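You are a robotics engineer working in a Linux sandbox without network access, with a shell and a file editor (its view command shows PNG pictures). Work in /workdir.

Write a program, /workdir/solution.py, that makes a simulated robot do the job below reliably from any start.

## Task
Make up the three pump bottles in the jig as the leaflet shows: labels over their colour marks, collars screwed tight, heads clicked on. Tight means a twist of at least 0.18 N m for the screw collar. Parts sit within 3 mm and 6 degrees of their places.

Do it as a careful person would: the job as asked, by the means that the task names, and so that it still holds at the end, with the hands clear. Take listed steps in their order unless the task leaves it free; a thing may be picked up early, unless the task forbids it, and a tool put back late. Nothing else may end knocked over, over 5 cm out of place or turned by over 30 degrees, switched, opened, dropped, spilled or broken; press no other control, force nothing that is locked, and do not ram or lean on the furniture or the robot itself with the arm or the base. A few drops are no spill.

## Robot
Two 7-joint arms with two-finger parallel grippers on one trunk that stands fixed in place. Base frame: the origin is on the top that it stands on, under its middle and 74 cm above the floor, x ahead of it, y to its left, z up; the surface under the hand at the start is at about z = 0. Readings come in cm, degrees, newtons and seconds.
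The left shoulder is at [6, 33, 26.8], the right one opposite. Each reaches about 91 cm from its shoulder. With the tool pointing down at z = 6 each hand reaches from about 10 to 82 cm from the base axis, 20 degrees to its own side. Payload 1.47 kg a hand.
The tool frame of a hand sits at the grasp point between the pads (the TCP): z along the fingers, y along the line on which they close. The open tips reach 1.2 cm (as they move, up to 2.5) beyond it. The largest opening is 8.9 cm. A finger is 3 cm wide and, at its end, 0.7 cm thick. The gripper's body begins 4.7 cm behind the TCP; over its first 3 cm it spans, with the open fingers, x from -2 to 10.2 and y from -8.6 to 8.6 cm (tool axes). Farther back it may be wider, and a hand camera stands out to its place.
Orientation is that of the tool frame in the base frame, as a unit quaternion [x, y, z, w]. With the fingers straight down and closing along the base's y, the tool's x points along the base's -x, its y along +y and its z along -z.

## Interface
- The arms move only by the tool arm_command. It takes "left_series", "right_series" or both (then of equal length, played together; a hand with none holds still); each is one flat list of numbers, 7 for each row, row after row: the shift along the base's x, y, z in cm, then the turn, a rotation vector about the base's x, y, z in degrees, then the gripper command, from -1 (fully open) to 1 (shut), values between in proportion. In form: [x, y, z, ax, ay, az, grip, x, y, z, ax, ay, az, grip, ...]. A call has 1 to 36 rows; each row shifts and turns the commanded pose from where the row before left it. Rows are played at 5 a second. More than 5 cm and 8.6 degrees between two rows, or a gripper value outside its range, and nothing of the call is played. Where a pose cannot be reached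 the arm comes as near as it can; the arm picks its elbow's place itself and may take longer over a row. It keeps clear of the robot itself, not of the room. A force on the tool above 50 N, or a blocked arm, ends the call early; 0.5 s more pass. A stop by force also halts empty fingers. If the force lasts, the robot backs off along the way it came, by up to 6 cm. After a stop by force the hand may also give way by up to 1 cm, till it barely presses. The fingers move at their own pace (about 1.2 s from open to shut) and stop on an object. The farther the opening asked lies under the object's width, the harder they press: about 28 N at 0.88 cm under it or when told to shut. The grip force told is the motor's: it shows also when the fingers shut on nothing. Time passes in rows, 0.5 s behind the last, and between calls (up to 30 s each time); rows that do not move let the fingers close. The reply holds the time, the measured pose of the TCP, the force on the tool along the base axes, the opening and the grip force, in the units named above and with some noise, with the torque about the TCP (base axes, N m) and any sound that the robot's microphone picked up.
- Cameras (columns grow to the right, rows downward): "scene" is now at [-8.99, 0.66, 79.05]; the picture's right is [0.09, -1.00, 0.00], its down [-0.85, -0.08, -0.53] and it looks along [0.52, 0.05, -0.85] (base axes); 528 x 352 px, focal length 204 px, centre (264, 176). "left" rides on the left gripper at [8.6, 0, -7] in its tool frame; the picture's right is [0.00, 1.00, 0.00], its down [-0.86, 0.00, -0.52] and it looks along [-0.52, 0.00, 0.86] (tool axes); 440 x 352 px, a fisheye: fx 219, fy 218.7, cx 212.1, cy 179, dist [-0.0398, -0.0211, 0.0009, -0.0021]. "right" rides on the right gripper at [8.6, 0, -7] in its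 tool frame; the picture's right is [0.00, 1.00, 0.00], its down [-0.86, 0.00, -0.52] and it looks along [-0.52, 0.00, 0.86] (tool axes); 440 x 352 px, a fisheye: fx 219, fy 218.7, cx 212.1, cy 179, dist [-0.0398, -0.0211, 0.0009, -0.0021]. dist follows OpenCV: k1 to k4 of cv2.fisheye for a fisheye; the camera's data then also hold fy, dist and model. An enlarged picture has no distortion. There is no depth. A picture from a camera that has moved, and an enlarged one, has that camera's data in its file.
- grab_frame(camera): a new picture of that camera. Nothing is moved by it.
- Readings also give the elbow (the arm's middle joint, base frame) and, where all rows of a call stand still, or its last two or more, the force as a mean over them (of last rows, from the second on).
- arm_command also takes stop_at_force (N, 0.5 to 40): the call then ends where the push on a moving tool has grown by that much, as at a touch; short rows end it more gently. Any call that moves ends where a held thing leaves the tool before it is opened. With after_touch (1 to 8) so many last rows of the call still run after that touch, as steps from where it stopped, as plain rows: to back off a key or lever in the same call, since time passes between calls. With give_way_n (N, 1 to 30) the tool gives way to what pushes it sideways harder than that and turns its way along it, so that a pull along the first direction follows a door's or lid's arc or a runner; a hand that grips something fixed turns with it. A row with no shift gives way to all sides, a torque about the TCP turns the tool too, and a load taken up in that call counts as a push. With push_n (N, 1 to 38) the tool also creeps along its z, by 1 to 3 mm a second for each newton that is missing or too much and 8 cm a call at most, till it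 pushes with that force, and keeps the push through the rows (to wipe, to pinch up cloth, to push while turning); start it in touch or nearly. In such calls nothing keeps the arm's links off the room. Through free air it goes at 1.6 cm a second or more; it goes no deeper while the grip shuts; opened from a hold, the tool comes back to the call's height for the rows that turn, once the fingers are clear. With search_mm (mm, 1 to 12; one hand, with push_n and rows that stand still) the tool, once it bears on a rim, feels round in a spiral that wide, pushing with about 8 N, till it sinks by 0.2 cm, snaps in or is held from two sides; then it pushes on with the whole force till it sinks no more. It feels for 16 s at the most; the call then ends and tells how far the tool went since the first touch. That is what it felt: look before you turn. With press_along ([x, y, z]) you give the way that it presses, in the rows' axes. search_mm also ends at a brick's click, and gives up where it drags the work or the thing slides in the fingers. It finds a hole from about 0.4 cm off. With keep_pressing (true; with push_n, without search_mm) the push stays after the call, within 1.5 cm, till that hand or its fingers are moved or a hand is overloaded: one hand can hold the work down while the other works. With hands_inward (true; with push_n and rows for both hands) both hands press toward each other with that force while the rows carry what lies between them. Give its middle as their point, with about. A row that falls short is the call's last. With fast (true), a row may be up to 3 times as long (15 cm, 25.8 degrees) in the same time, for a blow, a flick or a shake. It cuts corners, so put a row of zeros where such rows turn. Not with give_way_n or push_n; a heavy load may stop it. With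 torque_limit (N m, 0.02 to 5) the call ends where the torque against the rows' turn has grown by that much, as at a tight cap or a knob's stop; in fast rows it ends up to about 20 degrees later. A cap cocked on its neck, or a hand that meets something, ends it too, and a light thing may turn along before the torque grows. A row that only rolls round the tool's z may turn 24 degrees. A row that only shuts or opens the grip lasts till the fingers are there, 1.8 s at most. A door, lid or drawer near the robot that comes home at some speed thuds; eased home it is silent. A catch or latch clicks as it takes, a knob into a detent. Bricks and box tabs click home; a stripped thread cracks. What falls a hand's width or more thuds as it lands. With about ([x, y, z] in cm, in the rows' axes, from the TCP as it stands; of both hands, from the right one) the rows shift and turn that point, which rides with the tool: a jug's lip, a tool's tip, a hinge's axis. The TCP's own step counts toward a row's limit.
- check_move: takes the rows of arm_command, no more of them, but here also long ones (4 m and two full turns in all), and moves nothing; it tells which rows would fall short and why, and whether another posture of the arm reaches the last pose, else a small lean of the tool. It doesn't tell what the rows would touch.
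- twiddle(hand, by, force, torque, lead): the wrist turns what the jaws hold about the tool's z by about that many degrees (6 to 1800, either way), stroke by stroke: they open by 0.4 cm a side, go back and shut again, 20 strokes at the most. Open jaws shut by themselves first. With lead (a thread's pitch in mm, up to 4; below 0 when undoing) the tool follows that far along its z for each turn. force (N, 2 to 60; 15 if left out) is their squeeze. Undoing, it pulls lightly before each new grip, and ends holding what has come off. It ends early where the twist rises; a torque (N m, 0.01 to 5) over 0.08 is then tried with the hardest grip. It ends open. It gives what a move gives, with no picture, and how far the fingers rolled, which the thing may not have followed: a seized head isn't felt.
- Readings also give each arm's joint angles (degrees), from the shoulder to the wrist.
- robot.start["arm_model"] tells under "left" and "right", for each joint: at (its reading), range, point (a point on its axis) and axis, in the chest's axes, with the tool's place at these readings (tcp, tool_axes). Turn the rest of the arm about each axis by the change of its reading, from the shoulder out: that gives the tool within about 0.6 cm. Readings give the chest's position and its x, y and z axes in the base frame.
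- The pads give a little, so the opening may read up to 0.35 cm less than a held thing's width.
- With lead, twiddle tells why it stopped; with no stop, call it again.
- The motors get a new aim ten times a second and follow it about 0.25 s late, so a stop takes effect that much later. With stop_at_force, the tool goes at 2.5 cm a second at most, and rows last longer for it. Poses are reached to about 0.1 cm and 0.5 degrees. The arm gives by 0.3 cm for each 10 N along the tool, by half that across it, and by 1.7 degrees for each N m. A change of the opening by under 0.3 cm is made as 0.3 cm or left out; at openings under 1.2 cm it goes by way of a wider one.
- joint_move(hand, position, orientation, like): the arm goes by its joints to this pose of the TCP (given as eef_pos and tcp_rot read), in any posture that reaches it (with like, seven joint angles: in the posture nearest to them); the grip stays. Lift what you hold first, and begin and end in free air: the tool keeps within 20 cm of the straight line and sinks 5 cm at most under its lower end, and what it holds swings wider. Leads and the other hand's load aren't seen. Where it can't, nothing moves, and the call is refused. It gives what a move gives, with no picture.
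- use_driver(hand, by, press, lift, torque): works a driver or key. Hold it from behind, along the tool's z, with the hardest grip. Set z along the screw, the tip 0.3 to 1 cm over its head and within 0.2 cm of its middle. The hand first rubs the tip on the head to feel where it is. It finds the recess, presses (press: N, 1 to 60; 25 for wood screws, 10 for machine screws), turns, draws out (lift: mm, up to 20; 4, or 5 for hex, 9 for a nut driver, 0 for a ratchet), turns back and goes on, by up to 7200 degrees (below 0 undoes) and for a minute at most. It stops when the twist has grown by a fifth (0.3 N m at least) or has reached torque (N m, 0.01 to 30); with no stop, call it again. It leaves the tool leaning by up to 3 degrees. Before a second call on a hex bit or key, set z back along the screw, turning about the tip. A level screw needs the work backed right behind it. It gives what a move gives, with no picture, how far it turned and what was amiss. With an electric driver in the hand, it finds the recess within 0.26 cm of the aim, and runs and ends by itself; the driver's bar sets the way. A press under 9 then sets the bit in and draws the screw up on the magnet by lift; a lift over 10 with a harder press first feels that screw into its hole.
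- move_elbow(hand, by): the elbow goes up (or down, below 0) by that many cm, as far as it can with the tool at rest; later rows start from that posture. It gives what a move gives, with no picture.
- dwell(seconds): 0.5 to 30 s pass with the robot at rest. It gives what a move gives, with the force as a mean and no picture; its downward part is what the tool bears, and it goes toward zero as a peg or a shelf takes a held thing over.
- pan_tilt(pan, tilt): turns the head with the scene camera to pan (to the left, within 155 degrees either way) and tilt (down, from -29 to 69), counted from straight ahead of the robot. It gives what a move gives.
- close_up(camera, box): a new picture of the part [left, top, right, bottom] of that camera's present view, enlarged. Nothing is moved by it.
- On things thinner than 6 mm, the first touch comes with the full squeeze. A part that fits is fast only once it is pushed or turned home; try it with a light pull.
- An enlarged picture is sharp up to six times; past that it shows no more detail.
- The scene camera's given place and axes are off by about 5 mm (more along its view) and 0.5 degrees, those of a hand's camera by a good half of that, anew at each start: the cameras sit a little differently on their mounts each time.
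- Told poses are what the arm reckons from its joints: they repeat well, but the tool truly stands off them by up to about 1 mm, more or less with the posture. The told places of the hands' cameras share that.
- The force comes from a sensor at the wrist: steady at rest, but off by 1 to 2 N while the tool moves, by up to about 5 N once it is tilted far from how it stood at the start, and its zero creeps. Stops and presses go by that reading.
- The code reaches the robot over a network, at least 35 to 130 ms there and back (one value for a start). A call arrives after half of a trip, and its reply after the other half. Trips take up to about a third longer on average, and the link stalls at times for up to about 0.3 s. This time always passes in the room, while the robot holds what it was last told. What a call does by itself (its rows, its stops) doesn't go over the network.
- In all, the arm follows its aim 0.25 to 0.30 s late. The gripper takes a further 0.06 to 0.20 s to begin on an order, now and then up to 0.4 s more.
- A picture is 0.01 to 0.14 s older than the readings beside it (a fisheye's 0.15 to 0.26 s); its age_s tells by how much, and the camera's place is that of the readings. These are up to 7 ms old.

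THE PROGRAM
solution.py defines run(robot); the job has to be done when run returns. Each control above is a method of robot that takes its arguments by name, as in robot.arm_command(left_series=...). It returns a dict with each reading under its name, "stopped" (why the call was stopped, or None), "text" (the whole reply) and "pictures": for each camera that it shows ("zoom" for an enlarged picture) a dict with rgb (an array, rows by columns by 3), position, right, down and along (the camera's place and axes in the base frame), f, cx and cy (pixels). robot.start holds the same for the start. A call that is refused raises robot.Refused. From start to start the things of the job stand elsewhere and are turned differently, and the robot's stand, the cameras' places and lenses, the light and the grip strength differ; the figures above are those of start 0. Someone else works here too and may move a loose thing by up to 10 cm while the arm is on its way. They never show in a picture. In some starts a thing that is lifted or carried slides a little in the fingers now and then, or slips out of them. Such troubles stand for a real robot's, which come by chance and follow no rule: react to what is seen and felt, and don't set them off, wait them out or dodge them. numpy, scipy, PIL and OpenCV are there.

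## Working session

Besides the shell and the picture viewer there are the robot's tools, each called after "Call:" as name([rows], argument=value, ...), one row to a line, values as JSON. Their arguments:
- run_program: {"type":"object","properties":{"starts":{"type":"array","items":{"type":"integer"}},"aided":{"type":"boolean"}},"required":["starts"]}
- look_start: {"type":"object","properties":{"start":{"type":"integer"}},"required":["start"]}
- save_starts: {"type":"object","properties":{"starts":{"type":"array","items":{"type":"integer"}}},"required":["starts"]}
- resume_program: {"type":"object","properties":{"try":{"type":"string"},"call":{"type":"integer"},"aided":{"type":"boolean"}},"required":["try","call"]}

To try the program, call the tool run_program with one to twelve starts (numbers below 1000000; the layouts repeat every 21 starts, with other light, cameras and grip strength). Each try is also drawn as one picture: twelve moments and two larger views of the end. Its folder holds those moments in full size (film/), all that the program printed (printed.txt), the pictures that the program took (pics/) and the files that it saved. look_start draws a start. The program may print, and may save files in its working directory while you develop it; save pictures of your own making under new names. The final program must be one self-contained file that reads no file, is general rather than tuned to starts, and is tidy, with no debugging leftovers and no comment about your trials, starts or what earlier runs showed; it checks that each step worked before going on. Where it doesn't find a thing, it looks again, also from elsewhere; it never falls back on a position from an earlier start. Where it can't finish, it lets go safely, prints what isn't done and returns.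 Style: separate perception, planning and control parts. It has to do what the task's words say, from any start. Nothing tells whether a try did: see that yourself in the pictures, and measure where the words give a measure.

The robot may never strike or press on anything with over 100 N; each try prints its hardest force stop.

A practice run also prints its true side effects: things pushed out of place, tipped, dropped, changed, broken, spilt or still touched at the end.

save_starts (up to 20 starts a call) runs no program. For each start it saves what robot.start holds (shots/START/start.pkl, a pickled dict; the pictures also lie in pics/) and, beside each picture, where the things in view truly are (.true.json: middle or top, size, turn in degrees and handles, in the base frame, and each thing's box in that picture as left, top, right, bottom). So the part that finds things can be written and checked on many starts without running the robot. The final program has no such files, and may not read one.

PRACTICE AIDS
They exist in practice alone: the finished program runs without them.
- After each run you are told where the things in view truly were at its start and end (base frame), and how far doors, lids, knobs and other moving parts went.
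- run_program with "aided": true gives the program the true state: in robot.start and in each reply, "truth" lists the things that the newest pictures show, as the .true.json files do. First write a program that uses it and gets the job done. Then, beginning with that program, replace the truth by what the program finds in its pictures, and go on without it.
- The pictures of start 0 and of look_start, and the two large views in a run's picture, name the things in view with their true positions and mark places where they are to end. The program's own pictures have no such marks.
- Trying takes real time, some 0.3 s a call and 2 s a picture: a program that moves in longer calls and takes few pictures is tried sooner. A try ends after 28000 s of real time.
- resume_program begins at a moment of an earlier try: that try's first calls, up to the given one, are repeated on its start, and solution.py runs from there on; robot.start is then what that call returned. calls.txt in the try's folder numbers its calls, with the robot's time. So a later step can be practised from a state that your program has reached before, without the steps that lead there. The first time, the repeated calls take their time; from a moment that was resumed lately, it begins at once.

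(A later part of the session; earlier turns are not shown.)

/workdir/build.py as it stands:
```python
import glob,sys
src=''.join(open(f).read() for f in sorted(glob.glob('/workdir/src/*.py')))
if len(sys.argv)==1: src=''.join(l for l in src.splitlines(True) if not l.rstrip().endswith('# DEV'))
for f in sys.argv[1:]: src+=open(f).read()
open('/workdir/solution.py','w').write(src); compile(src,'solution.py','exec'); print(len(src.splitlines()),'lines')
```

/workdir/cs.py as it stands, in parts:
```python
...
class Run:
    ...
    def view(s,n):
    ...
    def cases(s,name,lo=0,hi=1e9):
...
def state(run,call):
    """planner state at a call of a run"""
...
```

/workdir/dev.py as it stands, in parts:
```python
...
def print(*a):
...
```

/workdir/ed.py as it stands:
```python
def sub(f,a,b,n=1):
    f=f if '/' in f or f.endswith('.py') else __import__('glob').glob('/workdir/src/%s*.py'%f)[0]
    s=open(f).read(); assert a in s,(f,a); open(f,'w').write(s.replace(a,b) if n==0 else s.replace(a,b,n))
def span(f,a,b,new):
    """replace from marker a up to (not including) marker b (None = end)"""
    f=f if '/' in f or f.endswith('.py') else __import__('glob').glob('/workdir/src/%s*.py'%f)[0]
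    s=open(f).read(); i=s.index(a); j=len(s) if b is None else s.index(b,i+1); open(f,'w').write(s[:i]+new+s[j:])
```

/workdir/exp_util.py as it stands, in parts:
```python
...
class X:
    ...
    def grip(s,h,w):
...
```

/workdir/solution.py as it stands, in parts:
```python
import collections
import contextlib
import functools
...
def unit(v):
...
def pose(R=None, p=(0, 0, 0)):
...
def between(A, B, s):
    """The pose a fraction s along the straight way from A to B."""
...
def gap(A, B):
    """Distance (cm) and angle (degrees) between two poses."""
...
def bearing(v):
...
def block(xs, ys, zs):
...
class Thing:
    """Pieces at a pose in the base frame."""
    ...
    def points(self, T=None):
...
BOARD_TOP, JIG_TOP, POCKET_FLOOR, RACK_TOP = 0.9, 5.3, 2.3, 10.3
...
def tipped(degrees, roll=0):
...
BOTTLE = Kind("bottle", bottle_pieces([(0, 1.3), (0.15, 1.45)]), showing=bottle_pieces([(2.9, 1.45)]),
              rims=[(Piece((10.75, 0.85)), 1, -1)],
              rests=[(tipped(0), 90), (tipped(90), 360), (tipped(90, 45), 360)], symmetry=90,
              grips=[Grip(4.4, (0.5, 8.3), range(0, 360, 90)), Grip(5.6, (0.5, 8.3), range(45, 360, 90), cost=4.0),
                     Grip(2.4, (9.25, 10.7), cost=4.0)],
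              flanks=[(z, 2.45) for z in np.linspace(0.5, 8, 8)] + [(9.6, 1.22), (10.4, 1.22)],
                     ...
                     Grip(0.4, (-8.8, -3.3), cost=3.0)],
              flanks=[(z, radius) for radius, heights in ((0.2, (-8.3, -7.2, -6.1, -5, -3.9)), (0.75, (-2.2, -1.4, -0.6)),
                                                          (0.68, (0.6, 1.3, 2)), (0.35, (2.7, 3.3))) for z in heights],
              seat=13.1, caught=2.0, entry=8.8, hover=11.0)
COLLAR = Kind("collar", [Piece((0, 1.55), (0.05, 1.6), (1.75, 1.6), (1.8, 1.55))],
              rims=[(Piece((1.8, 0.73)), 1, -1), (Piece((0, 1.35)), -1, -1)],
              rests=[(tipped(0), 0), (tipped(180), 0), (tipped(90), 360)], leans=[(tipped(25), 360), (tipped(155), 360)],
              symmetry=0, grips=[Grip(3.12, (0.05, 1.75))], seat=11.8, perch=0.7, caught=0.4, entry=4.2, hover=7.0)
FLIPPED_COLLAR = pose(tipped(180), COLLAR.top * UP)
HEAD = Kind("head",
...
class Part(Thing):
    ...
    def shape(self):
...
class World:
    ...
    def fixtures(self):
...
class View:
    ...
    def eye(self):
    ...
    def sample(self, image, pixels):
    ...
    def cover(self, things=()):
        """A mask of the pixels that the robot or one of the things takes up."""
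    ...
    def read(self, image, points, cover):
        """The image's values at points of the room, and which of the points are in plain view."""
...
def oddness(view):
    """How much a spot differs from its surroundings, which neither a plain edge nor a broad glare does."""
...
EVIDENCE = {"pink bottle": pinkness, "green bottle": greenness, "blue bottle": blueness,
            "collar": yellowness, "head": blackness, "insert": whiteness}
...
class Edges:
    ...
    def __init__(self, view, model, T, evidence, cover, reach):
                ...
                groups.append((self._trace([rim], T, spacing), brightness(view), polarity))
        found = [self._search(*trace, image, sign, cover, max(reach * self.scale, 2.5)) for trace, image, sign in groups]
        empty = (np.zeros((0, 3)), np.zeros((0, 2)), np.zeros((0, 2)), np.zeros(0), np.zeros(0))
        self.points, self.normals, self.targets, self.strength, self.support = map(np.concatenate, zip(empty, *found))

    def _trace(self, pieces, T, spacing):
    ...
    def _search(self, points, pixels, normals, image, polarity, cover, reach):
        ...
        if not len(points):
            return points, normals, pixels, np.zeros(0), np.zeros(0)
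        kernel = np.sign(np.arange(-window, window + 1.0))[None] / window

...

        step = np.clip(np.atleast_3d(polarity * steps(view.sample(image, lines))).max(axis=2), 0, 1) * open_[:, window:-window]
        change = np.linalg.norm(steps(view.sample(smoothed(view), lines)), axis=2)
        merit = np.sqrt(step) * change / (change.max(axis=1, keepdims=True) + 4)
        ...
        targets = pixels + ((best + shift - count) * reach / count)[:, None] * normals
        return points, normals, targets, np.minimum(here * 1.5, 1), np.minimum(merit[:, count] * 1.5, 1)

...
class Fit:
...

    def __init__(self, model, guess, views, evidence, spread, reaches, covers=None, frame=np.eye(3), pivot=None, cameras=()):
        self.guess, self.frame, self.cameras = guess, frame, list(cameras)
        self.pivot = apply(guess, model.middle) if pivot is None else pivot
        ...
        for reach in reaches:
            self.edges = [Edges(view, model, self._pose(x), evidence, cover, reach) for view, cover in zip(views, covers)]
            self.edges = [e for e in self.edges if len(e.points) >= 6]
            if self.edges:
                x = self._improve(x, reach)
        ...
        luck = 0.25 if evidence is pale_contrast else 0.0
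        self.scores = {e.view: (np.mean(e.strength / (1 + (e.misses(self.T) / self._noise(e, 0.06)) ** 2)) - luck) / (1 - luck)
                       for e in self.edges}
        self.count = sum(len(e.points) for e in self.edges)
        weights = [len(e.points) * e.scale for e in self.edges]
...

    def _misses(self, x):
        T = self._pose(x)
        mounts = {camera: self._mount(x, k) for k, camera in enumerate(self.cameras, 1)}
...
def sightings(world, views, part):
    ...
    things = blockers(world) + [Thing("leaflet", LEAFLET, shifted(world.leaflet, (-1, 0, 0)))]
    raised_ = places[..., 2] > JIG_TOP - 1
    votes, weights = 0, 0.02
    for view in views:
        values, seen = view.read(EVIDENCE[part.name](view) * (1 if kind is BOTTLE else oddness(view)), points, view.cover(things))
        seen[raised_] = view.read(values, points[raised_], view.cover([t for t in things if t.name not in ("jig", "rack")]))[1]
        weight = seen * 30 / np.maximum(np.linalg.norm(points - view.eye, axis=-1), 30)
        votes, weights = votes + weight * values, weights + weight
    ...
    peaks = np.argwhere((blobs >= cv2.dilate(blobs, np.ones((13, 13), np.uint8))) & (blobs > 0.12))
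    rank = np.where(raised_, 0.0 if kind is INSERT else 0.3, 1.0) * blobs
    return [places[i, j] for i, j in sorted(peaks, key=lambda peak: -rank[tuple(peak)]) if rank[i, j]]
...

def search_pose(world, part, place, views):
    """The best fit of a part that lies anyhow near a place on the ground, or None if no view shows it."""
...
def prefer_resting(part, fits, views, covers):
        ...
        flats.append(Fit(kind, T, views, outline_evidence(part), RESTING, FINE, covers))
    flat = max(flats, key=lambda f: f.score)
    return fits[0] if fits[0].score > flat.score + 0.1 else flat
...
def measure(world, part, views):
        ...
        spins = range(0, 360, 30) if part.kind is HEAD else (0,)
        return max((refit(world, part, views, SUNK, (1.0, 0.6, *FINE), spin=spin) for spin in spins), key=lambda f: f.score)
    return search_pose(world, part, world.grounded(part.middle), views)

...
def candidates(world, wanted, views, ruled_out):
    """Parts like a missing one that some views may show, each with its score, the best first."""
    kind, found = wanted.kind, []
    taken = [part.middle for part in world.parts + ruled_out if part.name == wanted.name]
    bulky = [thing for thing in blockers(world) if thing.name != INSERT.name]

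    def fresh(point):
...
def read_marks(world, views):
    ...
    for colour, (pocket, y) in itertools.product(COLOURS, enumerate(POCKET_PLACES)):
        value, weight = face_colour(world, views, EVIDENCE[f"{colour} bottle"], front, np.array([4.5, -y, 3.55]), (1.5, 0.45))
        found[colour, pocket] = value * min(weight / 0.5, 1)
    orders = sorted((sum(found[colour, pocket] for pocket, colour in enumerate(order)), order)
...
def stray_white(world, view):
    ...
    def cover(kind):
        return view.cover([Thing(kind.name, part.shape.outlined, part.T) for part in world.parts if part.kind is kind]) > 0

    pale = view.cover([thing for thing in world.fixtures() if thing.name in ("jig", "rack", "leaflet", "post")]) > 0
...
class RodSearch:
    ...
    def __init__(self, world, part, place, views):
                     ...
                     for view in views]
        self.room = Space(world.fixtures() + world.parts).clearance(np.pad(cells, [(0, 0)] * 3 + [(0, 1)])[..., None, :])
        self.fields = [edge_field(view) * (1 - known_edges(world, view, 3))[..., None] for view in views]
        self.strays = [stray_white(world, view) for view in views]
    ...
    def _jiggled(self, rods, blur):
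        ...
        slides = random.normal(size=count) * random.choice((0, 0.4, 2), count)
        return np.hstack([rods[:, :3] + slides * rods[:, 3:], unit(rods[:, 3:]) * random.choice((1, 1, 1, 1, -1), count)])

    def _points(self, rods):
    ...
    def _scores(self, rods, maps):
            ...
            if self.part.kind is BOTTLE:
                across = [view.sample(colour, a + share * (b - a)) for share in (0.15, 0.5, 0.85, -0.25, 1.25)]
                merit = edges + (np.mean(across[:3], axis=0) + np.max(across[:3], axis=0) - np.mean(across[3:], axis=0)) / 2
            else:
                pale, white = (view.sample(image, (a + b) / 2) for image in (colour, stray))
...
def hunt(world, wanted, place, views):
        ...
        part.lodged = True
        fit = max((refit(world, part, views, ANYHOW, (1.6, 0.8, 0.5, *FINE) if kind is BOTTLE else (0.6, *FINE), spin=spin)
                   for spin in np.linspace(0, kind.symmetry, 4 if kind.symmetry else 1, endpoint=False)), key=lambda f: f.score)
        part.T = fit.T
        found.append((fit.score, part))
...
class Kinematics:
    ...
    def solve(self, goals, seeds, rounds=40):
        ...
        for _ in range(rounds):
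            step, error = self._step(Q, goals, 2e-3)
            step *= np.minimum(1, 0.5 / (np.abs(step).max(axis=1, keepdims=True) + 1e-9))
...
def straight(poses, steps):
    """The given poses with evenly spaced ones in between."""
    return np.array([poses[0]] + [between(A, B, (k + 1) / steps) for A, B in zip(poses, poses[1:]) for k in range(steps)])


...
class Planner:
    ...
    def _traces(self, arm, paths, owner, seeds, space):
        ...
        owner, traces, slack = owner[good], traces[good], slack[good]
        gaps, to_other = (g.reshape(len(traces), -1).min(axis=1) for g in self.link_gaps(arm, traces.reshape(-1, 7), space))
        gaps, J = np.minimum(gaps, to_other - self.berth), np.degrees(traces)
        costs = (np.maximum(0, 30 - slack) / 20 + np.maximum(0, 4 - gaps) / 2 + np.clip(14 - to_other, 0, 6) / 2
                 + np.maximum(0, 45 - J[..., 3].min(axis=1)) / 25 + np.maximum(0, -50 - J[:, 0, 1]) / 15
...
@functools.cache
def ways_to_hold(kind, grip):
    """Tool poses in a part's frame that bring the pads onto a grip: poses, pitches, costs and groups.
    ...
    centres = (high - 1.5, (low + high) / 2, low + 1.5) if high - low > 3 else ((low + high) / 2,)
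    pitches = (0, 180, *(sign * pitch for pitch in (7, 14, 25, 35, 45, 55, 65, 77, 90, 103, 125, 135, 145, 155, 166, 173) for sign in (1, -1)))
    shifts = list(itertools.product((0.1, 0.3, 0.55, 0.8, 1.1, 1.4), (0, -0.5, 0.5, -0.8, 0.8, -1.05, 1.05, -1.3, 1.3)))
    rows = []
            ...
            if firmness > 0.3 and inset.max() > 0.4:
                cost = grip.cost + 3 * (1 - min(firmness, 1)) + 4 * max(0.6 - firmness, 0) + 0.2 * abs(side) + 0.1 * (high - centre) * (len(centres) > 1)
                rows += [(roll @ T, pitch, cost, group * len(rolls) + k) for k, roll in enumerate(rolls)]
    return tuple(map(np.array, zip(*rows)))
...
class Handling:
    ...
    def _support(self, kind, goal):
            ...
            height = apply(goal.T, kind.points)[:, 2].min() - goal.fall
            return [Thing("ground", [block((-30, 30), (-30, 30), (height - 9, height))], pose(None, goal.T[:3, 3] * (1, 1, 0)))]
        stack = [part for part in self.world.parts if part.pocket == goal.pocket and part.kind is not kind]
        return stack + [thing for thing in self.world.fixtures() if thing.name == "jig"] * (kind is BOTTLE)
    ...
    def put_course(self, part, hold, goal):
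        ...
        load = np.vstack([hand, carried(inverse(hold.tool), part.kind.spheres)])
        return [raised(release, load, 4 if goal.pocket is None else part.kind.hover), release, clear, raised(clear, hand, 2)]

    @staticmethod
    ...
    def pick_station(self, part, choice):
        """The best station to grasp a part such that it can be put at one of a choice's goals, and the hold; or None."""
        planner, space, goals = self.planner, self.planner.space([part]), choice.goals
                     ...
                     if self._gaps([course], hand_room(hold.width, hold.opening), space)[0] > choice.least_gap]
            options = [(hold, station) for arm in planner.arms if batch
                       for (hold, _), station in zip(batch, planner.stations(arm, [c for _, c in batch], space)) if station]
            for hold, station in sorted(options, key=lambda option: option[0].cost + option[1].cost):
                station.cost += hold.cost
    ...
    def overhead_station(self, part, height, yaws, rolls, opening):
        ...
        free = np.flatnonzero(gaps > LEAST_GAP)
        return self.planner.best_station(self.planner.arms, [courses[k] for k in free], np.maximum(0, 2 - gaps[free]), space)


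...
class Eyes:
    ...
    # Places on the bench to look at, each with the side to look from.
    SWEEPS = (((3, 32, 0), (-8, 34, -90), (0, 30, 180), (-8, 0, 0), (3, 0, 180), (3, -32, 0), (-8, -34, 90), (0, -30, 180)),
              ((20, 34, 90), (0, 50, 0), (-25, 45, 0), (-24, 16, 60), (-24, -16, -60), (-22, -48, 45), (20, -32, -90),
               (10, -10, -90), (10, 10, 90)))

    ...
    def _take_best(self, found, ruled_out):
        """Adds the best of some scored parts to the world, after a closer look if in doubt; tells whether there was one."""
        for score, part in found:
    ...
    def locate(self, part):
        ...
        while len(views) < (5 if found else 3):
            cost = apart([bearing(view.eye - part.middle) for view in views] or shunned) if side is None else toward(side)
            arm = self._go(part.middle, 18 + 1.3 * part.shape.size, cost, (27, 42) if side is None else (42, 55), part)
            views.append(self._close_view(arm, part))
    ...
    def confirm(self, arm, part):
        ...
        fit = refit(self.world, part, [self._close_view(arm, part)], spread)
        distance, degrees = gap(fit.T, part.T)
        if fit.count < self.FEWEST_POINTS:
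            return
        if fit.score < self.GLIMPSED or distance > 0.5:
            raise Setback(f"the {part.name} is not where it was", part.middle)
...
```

```bash
cd /workdir && cat > tidy30.py <<'EOF'
from ed import *
# docstring
sub('a_','import collections\n','''"""Makes up three pump bottles in a jig: bottles, pump inserts, screw collars, then heads.

The file runs from the plain to the whole: geometry and models, perception (poses from pictures),
planning (holds, postures and routes), control (the arms), and on these the looking, the skills
and the job, which checks each step and does it anew where it has not worked.
"""

import collections
''')
# world
sub('b_','''              flanks=[(z, radius) for radius, heights in ((0.2, (-8.3, -7.2, -6.1, -5, -3.9)), (0.75, (-2.2, -1.4, -0.6)),
                                                          (0.68, (0.6, 1.3, 2)), (0.35, (2.7, 3.3))) for z in heights],
''','''              flanks=[(-8.3, 0.2), (-7.2, 0.2), (-6.1, 0.2), (-5, 0.2), (-3.9, 0.2), (-2.2, 0.75), (-1.4, 0.75),
                      (-0.6, 0.75), (0.6, 0.68), (1.3, 0.68), (2, 0.68), (2.7, 0.35), (3.3, 0.35)],
''')
sub('b_','''              rests=[(tipped(0), 0), (tipped(180), 0), (tipped(90), 360)], leans=[(tipped(25), 360), (tipped(155), 360)],
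              symmetry=0, grips''','''              rests=[(tipped(0), 0), (tipped(180), 0), (tipped(90), 360)],
              leans=[(tipped(25), 360), (tipped(155), 360)],
              symmetry=0, grips''')
# fit
sub('e_','''        found = [self._search(*trace, image, sign, cover, max(reach * self.scale, 2.5)) for trace, image, sign in groups]
        empty = (np.zeros((0, 3)), np.zeros((0, 2)), np.zeros((0, 2)), np.zeros(0), np.zeros(0))
        self.points, self.normals, self.targets, self.strength, self.support = map(np.concatenate, zip(empty, *found))
''','''        reach = max(reach * self.scale, 2.5)
        found = [self._search(*trace, image, sign, cover, reach) for trace, image, sign in groups]
        empty = (np.zeros((0, 3)), np.zeros((0, 2)), np.zeros((0, 2)), np.zeros(0))
        self.points, self.normals, self.targets, self.strength = map(np.concatenate, zip(empty, *found))
''')
sub('e_','return points, normals, pixels, np.zeros(0), np.zeros(0)','return points, normals, pixels, np.zeros(0)')
sub('e_','np.minimum(here * 1.5, 1), np.minimum(merit[:, count] * 1.5, 1)','np.minimum(here * 1.5, 1)')
sub('e_','''        step = np.clip(np.atleast_3d(polarity * steps(view.sample(image, lines))).max(axis=2), 0, 1) * open_[:, window:-window]
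''','''        step = np.atleast_3d(polarity * steps(view.sample(image, lines))).max(axis=2)
        step = np.clip(step, 0, 1) * open_[:, window:-window]
''')
sub('e_','''spread, reaches, covers=None, frame=np.eye(3), pivot=None, cameras=()):''','''spread, reaches, covers=None,
                 frame=np.eye(3), pivot=None, cameras=()):''')
sub('e_','''            self.edges = [Edges(view, model, self._pose(x), evidence, cover, reach) for view, cover in zip(views, covers)]
            self.edges = [e for e in self.edges if len(e.points) >= 6]
''','''            edges = [Edges(view, model, self._pose(x), evidence, cover, reach) for view, cover in zip(views, covers)]
            self.edges = [e for e in edges if len(e.points) >= 6]
''')
sub('e_','''        self.scores = {e.view: (np.mean(e.strength / (1 + (e.misses(self.T) / self._noise(e, 0.06)) ** 2)) - luck) / (1 - luck)
                       for e in self.edges}
''','''        self.scores = {e.view: (self._share_on_edges(e) - luck) / (1 - luck) for e in self.edges}
''')
sub('e_','''    def _misses(self, x):
''','''    def _share_on_edges(self, edges):
        return np.mean(edges.strength / (1 + (edges.misses(self.T) / self._noise(edges, 0.06)) ** 2))

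    def _misses(self, x):
''')
# find
sub('f_','''    raised_ = places[..., 2] > JIG_TOP - 1
''','''    beside = [thing for thing in things if thing.name not in ("jig", "rack")]
    on_top = places[..., 2] > JIG_TOP - 1
''')
sub('f_','''        values, seen = view.read(EVIDENCE[part.name](view) * (1 if kind is BOTTLE else oddness(view)), points, view.cover(things))
        seen[raised_] = view.read(values, points[raised_], view.cover([t for t in things if t.name not in ("jig", "rack")]))[1]
''','''        image = EVIDENCE[part.name](view) * (1 if kind is BOTTLE else oddness(view))
        values, seen = view.read(image, points, view.cover(things))
        seen[on_top] = view.read(image, points[on_top], view.cover(beside))[1]
''')
sub('f_','np.where(raised_,','np.where(on_top,')
sub('f_','''        return max((refit(world, part, views, SUNK, (1.0, 0.6, *FINE), spin=spin) for spin in spins), key=lambda f: f.score)
''','''        return best_fit(refit(world, part, views, SUNK, (1.0, 0.6, *FINE), spin=spin) for spin in spins)
''')
sub('f_','flat = max(flats, key=lambda f: f.score)','flat = best_fit(flats)')
sub('f_','''def search_pose(''','''def best_fit(fits):
    return max(fits, key=lambda fit: fit.score)


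def search_pose(''')
sub('f_','''        value, weight = face_colour(world, views, EVIDENCE[f"{colour} bottle"], front, np.array([4.5, -y, 3.55]), (1.5, 0.45))
''','''        mark = np.array([4.5, -y, 3.55])
        value, weight = face_colour(world, views, EVIDENCE[f"{colour} bottle"], front, mark, (1.5, 0.45))
''')
# hunt
sub('g_','''        return view.cover([Thing(kind.name, part.shape.outlined, part.T) for part in world.parts if part.kind is kind]) > 0
''','''        parts = [part for part in world.parts if part.kind is kind]
        return view.cover([Thing(kind.name, part.shape.outlined, part.T) for part in parts]) > 0
''')
sub('g_','''        self.room = Space(world.fixtures() + world.parts).clearance(np.pad(cells, [(0, 0)] * 3 + [(0, 1)])[..., None, :])
''','''        probes = np.pad(cells, [(0, 0)] * 3 + [(0, 1)])[..., None, :]
        self.room = Space(world.fixtures() + world.parts).clearance(probes)
''')
sub('g_','''        return np.hstack([rods[:, :3] + slides * rods[:, 3:], unit(rods[:, 3:]) * random.choice((1, 1, 1, 1, -1), count)])
''','''        flips = random.choice((1, 1, 1, 1, -1), count)
        return np.hstack([rods[:, :3] + slides * rods[:, 3:], unit(rods[:, 3:]) * flips])
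''')
sub('g_','''                across = [view.sample(colour, a + share * (b - a)) for share in (0.15, 0.5, 0.85, -0.25, 1.25)]
                merit = edges + (np.mean(across[:3], axis=0) + np.max(across[:3], axis=0) - np.mean(across[3:], axis=0)) / 2
''','''                inner, outer = ([view.sample(colour, a + share * (b - a)) for share in shares]
                                for shares in ((0.15, 0.5, 0.85), (-0.25, 1.25)))
                merit = edges + (np.mean(inner, axis=0) + np.max(inner, axis=0) - np.mean(outer, axis=0)) / 2
''')
sub('g_','''    kind, found = wanted.kind, []
    for T in Rod''','''    kind, found = wanted.kind, []
    reaches = (1.6, 0.8, 0.5, *FINE) if kind is BOTTLE else (0.6, *FINE)
    spins = np.linspace(0, kind.symmetry, 4 if kind.symmetry else 1, endpoint=False)
    for T in Rod''')
sub('g_','''        fit = max((refit(world, part, views, ANYHOW, (1.6, 0.8, 0.5, *FINE) if kind is BOTTLE else (0.6, *FINE), spin=spin)
                   for spin in np.linspace(0, kind.symmetry, 4 if kind.symmetry else 1, endpoint=False)), key=lambda f: f.score)
''','''        fit = best_fit(refit(world, part, views, ANYHOW, reaches, spin=spin) for spin in spins)
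''')
# kin
sub('k_','step, error = self._step(Q, goals, 2e-3)','step = self._step(Q, goals, 2e-3)[0]')
# plan
sub('l_plan','''    return np.array([poses[0]] + [between(A, B, (k + 1) / steps) for A, B in zip(poses, poses[1:]) for k in range(steps)])
''','''    onward = [between(A, B, (k + 1) / steps) for A, B in zip(poses, poses[1:]) for k in range(steps)]
    return np.array([poses[0], *onward])
''')
sub('l_plan','''        gaps, to_other = (g.reshape(len(traces), -1).min(axis=1) for g in self.link_gaps(arm, traces.reshape(-1, 7), space))
''','''        gaps, to_other = (g.reshape(len(traces), -1).min(axis=1)
                          for g in self.link_gaps(arm, traces.reshape(-1, 7), space))
''')
# reach
sub('l_reach','def ways_to_hold(kind, grip):','def ways_to_hold(grip):')
sub('l_reach','ways_to_hold(kind, grip)','ways_to_hold(grip)')
sub('l_reach','''    pitches = (0, 180, *(sign * pitch for pitch in (7, 14, 25, 35, 45, 55, 65, 77, 90, 103, 125, 135, 145, 155, 166, 173) for sign in (1, -1)))
''','''    slanted = (7, 14, 25, 35, 45, 55, 65, 77, 90, 103, 125, 135, 145, 155, 166, 173)
    pitches = (0, 180, *(sign * pitch for pitch in slanted for sign in (1, -1)))
''')
sub('l_reach','''                cost = grip.cost + 3 * (1 - min(firmness, 1)) + 4 * max(0.6 - firmness, 0) + 0.2 * abs(side) + 0.1 * (high - centre) * (len(centres) > 1)
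''','''                cost = (grip.cost + 3 * (1 - min(firmness, 1)) + 4 * max(0.6 - firmness, 0) + 0.2 * abs(side)
                        + 0.1 * (high - centre) * (len(centres) > 1))
''')
sub('l_reach','''            return [Thing("ground", [block((-30, 30), (-30, 30), (height - 9, height))], pose(None, goal.T[:3, 3] * (1, 1, 0)))]
''','''            slab = block((-30, 30), (-30, 30), (height - 9, height))
            return [Thing("ground", [slab], pose(None, goal.T[:3, 3] * (1, 1, 0)))]
''')
sub('l_reach','''        return [raised(release, load, 4 if goal.pocket is None else part.kind.hover), release, clear, raised(clear, hand, 2)]
''','''        above = raised(release, load, 4 if goal.pocket is None else part.kind.hover)
        return [above, release, clear, raised(clear, hand, 2)]
''')
sub('l_reach','"""The best station to grasp a part such that it can be put at one of a choice\'s goals, and the hold; or None."""',
 '"""The best station and hold to grasp a part such that it can be put at a goal of the choice; or None."""')
sub('l_reach','''            options = [(hold, station) for arm in planner.arms if batch
                       for (hold, _), station in zip(batch, planner.stations(arm, [c for _, c in batch], space)) if station]
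''','''            courses = [course for _, course in batch]
            options = [(hold, station) for arm in planner.arms if batch
                       for (hold, _), station in zip(batch, planner.stations(arm, courses, space)) if station]
''')
sub('l_reach','''        return self.planner.best_station(self.planner.arms, [courses[k] for k in free], np.maximum(0, 2 - gaps[free]), space)
''','''        costs = np.maximum(0, 2 - gaps[free])
        return self.planner.best_station(self.planner.arms, [courses[k] for k in free], costs, space)
''')
# eyes
sub('p_','''    SWEEPS = (((3, 32, 0), (-8, 34, -90), (0, 30, 180), (-8, 0, 0), (3, 0, 180), (3, -32, 0), (-8, -34, 90), (0, -30, 180)),
''','''    SWEEPS = (((3, 32, 0), (-8, 34, -90), (0, 30, 180), (-8, 0, 0), (3, 0, 180), (3, -32, 0), (-8, -34, 90),
               (0, -30, 180)),
''')
sub('p_','"""Adds the best of some scored parts to the world, after a closer look if in doubt; tells whether there was one."""',
 '"""Adds the best of some scored parts to the world, after a closer look if in doubt; tells whether it has."""')
sub('p_','''            cost = apart([bearing(view.eye - part.middle) for view in views] or shunned) if side is None else toward(side)
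''','''            used = [bearing(view.eye - part.middle) for view in views]
            cost = apart(used or shunned) if side is None else toward(side)
''')
sub('p_','''        distance, degrees = gap(fit.T, part.T)
        print("confirm", part.name, round(fit.score, 2), fit.T[:3, 3] - part.T[:3, 3], round(degrees, 1), fit.T[:3, 3])  # DEV
''','''        print("confirm", part.name, round(fit.score, 2), fit.T[:3, 3] - part.T[:3, 3], round(gap(fit.T, part.T)[1], 1), fit.T[:3, 3])  # DEV
''')
sub('p_','if fit.score < self.GLIMPSED or distance > 0.5:','if fit.score < self.GLIMPSED or gap(fit.T, part.T)[0] > 0.5:')
EOF
python3 tidy30.py && python3 build.py && python3 lint.py; grep -nE '^.{121,}$' solution.py; grep -n "ways_to_hold\|\.support\b" *.py | grep -v "^solution\|^tidy" | head; ls t*.py | tail -30; sed -n 1,40p t61.py; sed -n 1,40p t75.py
```

```text
2791 lines
used once []
attrs never read set()
undefined span top
undefined y top
undefined z top
undefined half top
long []
['print(f"Trying another viewpoint: {setback}.")', 'print(f"Setback: {setback}.")', 'print(f"The {part.name} does not sit right.")', 'print(f"Nothing is done: {reason}.")', 'print(f"Giving up: {reason}.")', 'print(f"Not done: the mounting of {\', \'.join(job.undone())}." if job.undone() else "All three bottles are made up.")']
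t36.py:7:tools,pitches,costs,groups=ways_to_hold(kind,grip)
t44.py:7:  tools,pitches,costs,groups=ways_to_hold(INSERT,grip)
t58.py:5:tools,pitches,costs,groups=ways_to_hold(kind,grip); at=part.T@tools
t51.py
t52.py
t53.py
t54.py
t55.py
t56.py
t57.py
t58.py
t6.py
t60.py
t61.py
t62.py
t63.py
t64.py
t65.py
t66.py
t67.py
t68.py
t69.py
t7.py
t70.py
t71.py
t72.py
t73.py
t74.py
t75.py
t7s.py
t8.py
t9.py
tidy30.py
from cs import *
R=Run('028_start81')
for c,(W,part,views),k in R.cases('measure',1059,1061):
    f=measure(W,part,views); part.T=f.T; print(side_to_see(W,part,views))
    mont([draw(v,f) for v in views],'v/a.png',2)
for c,(W,part,views,ro),k in R.cases('candidates',1250,1400):
    print(c,part.name,[(round(s,2),p.middle,p.pocket,round(p.tilt)) for s,p in candidates(W,part,views,ro)])
from cs import *
import lib
def load(run,call,kind):
    R,W,pl,H=state(run,call)
    c,(W2,part,views),k=list(R.cases('measure',call-15,call))[-1]; f=measure(W2,part,views)
    if f: part.T=f.T
    W.parts=[p for p in W.parts if math.dist(p.middle,part.middle)>2]+[part]
    return R,W,pl,H,part
if __name__=='__main__':
  for bridge in (0,1):
    if bridge: lib.FIXTURES['rack']=[block((5,9),(18,36),(8.7,10.3)),block((5,9),(18,19.2),(.9,10.3)),block((5,9),(34.8,36),(.9,10.3))]
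    for run,call in (('024_start46',int(sys.argv[1])),('029_start102',426),('029_start99',2481)):
        R,W,pl,H,part=load(run,call,0)
        print(run,part.name,apply(inverse(W.bench),part.middle),part.T[:3,2],end=' ')
        print([len(H.holds(part,ch)) if ch.goals else 0 for ch in H.choices(part,W.vacant(part.kind))],end=' ')
        r=H.plan(part,W.vacant(part.kind)); print(r and (r[0].arm.name,round(r[0].cost,1),r[1].width,r[0].poses[2][:3,2]))
```

```bash
cd /workdir && cat cs.py lib.py 2>/dev/null | head -90
```

```text
# recorded perception cases
from lib import *
KIND={k.name:k for k in STACK}
class Run:
    def __init__(s,run):
        s.run=run; s.log=[e for e in readlog(run) if e[0]!='note']; s.st=unpack(s.log[0][2]); s.link=Link(Stub(s.st)); s.arms=[Arm(s.link,h) for h in('left','right')]; s.cams=Cameras(s.link,s.arms); s.cache={}
        s.raw=[]
        with open(f'/workdir/runs/{run}/cases.pkl','rb') as f:
            while True:
                try: s.raw.append(pickle.load(f))
                except EOFError: break
    def at(s,n):
        k=n
        while not isinstance(s.log[k][2],dict) or 'time' not in s.log[k][2]: k-=1
        s.link.readings.update(s.log[k][2])
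    def view(s,n):
        if n not in s.cache:
            if len(s.cache)>60: s.cache.clear()
            s.at(n); name,kw,r=s.log[n]; p=list(unpack(r)['pictures'].values())[0]; v=s.cams._view(kw['camera'],p); v.call=n; v.truth=r.get('truth'); v.zoom=name=='close_up'
            if kw['camera']!='scene': a=s.cams.arms[kw['camera']]; v.tool=a.tool; v.width=a.width
            s.cache[n]=v
        return s.cache[n]
    def thaw(s,x,m):
        if isinstance(x,tuple):
            if x[0]=='@view': v=s.view(x[1]); v.camera.correction,v.camera.white=x[2],x[3]; return v
            if x[0]=='@part':
                if x[6] not in m: p=m[x[6]]=Part(KIND[x[1]],x[3].copy(),x[2]); p.pocket,p.fast=x[4],x[5]; p.propped=x[7] if len(x)>7 else (p.pocket is not None or p.kind is INSERT and p.tilt<20); p.lodged=len(x)>8 and x[8]
                return m[x[6]]
            if x[0]=='@thing': return Thing(x[1],KIND[x[1]].pieces,x[2])
            if x[0]=='@world': w=World(x[1],x[2]); w.marks=x[3]; w.parts=s.thaw(x[4],m); w.doubt=0; w.surveyed=True; return w
        if isinstance(x,list): return [s.thaw(v,m) for v in x]
        if isinstance(x,dict): return {k:s.thaw(v,m) for k,v in x.items()}
        return x
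    def cases(s,name,lo=0,hi=1e9):
        for n,c,a,k in s.raw:
            if n==name and lo<=c<=hi: m={}; yield c,s.thaw(a,m),s.thaw(k,m)
def truth_near(v,name,X):
    key={'bottle':'refill','head':'pump head'}.get(name,name); c=[t for t in v.truth or [] if key in t['name']]
    return min(c,key=lambda t:math.dist(t['centre'],X)) if c else None
def centre_of(kind,T): return apply(T,kind.middle+((1.05,0,0) if kind is HEAD else 0))
def draw(v,fit=None,gain=1.4,mask=None,text=None):
    im=np.clip(bgr(v)*gain,0,255).astype(np.uint8)
    if mask is not None: im[cv2.morphologyEx(mask,cv2.MORPH_GRADIENT,np.ones((2,2),np.uint8))>0]=(255,255,0)
    for e in fit.edges if fit else []:
        if e.view is v:
            for p,t,s in zip(v.project(apply(fit.T,e.points)),e.targets,e.strength):
                cv2.circle(im,tuple(np.rint(t).astype(int)),1,(0,int(255*s),int(255*(1-s))),-1); cv2.circle(im,tuple(np.rint(p).astype(int)),1,(255,0,255),-1)
    if text: cv2.putText(im,text,(4,16),0,.5,(0,255,255),1)
    return im
def state(run,call):
    """planner state at a call of a run"""
    R=Run(run); w=None; held=None
    for n,c,a,k in R.raw:
        if c<=call and n in('refit','measure','candidates'): w=(c,a)
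        if c<=call and n=='fit_in_hand': held=(c,a)
    a=R.thaw(w[1],{}); world=a[0]; h=R.thaw(held[1],{}) if held else None
    R.at(call); pl=Planner(world,R.arms)
    if h and call-held[0]<12:
        part,T,v,tool,wd=h; arm=R.cams.arms[v.camera.name]
        if abs(arm.width-wd)<.4:
            arm.held,arm.hold=part,Hold(inverse(T)@tool,wd,wd+1.8,0)
            world.parts=[p for p in world.parts if not(p.name==part.name and np.allclose(p.T,part.T))]
    return R,world,pl,Handling(pl)
import glob,pickle,json,sys,time
exec(''.join(open(f).read() for f in sorted(glob.glob('/workdir/src/*.py'))))
from mont import mont
np.set_printoptions(precision=2,suppress=True,linewidth=170)
def P(f): return pickle.load(open(f,'rb'))
def readlog(run):
    out=[]
    with open(f'/workdir/runs/{run}/log.pkl','rb') as f:
        while True:
            try: e=pickle.load(f)
            except EOFError: break
            out.append(e)
    return out
def unpack(r):
    r=dict(r)
    if r.get('pictures'): r['pictures']={k:dict(p,rgb=cv2.imdecode(np.frombuffer(p['rgb'],np.uint8),1)) for k,p in r['pictures'].items()}
    return r
class Stub:
    Refused=Exception
    def __init__(s,st): s.start=st
class Data:
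    """all views of a run: .views list with .note .truth .tool .call"""
    def __init__(s,run):
        log=readlog(run); s.run=run; st=unpack(log[0][2]); s.link=Link(Stub(st)); s.arms=[Arm(s.link,h) for h in('left','right')]; s.cams=Cameras(s.link,s.arms)
        s.views=[]; note=('start',); s.truth={}; n=0
        for k,(name,kw,r) in enumerate(log):
            if name=='note': note=kw; continue
```

```bash
cd /workdir && sed -i "s#glob.glob('/workdir/src/\*.py')#glob.glob('/workdir/'+__import__('os').environ.get('SRC','src')+'/*.py')#" lib.py && cat > t80.py <<'EOF'
from cs import *
import collections as C
R=Run('029_start81'); print(C.Counter(n for n,*_ in R.raw))
def h(x): return round(float(np.sum(np.asarray(x,float)*np.arange(1,np.size(x)+1).reshape(np.shape(x)))),6)
for c,(W,part,views),k in list(R.cases('measure'))[::9]:
    f=measure(W,part,views); print('m',c,part.name,f and (round(f.score,6),h(f.T)))
for c,(W,part,views,ro),k in list(R.cases('candidates'))[::8]:
    print('c',c,part.name,[(round(s,6),h(p.T)) for s,p in candidates(W,part,views,ro)])
for run in ('029_start81','029_start99','029_start102','029_start96'):
  R=Run(run); seen=set()
  for c,a,k in R.cases('hunt'):
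    if a[1].kind in seen: continue
    seen.add(a[1].kind); print('h',c,a[1].name,[(round(s,6),h(p.T)) for s,p in hunt(*a)[:3]])
  for c,a,k in list(R.cases('read_marks'))[:1]: print(read_marks(*a))
R,W,pl,H=state('029_start81',120)
for part in W.parts[:12:3]:
    r=H.plan(part,[0,1,2]); print('p',part.name,r and (round(r[0].cost,6),h(r[0].poses[2])))
EOF
(SRC=src_029b python3 t80.py > /tmp/o_old.txt 2>&1 &) ; python3 t80.py > /tmp/o_new.txt 2>&1; sleep 20; diff /tmp/o_old.txt /tmp/o_new.txt && echo SAME; cut -c1-170 /tmp/o_new.txt
```

```text
SAME
Counter({'measure': 67, 'refit': 48, 'fit_in_hand': 29, 'candidates': 20, 'turn_to_label': 13})
m 91 head (0.519712, -45.461743)
m 214 blue bottle (0.677601, 27.768605)
m 405 insert (0.805219, 380.587281)
m 649 head (0.387689, 144.916112)
m 706 head (0.139802, 250.665813)
m 826 collar (0.796436, 365.567529)
m 1104 head (0.427482, 153.009964)
m 1334 head (0.776888, 330.170859)
c 84 pink bottle [(0.776551, 167.794907), (0.005718, 171.08739), (0.002326, 238.932525), (0.001942, 307.088391)]
c 84 collar [(0.755007, 59.079708)]
c 729 head [(0.609177, -4.05235), (0.052319, 334.757127), (0.036064, 403.663208)]
h 267 insert [(0.679047, 466.015083), (0.110633, 406.022206), (0.087817, 378.479007)]
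h 184 pink bottle [(0.673685, 304.794709), (0.673399, 314.778501), (0.673287, 311.228824)]
h 215 insert [(0.00038, 418.717194), (-0.014171, 423.109637), (-0.031719, 391.544252)]
p pink bottle (np.float64(1.03773), 231.024764)
p insert (np.float64(1.384066), 592.949335)
p collar (np.float64(1.632124), 367.061501)
p head (np.float64(0.894241), 20.966852)
```

```bash
cd /workdir && python3 build.py && cp solution.py final_030.py && cp -r src src_030 && md5sum solution.py && grep -nE "DEV|open\(|truth|pickle" solution.py; grep -nE "^\s*#" solution.py | grep -v -- "-----"
```

```text
2791 lines
099d8c02fd4f2f609519a3b14d37ee6f  solution.py
107:# What the things of the job are like. Lengths are in cm.
161:# The work place in the bench frame, whose origin lies on the table under the middle of the jig.
394:# What the robot is like.
401:# Capsules round the left arm with all joints at zero, from its foot: link, two ends, radius.
438:# Perception: pictures, and the poses of the things in them.
1287:# Planning: where the arms can go without touching anything.
1678:# A way to deal with a part: the goals to take it to, the steepest pitch of the hold, a cost for
1679:# what is left to do afterwards, and the least gap between the fingers and what lies round the part.
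1968:# Control: the arms and their grippers.
2171:# Looking: moves the cameras and keeps the world up to date.
2232:    # Places on the bench to look at, each with the side to look from.
2410:# Skills: the single steps of the job.
2617:# The job: the leaflet's steps in their order.
```

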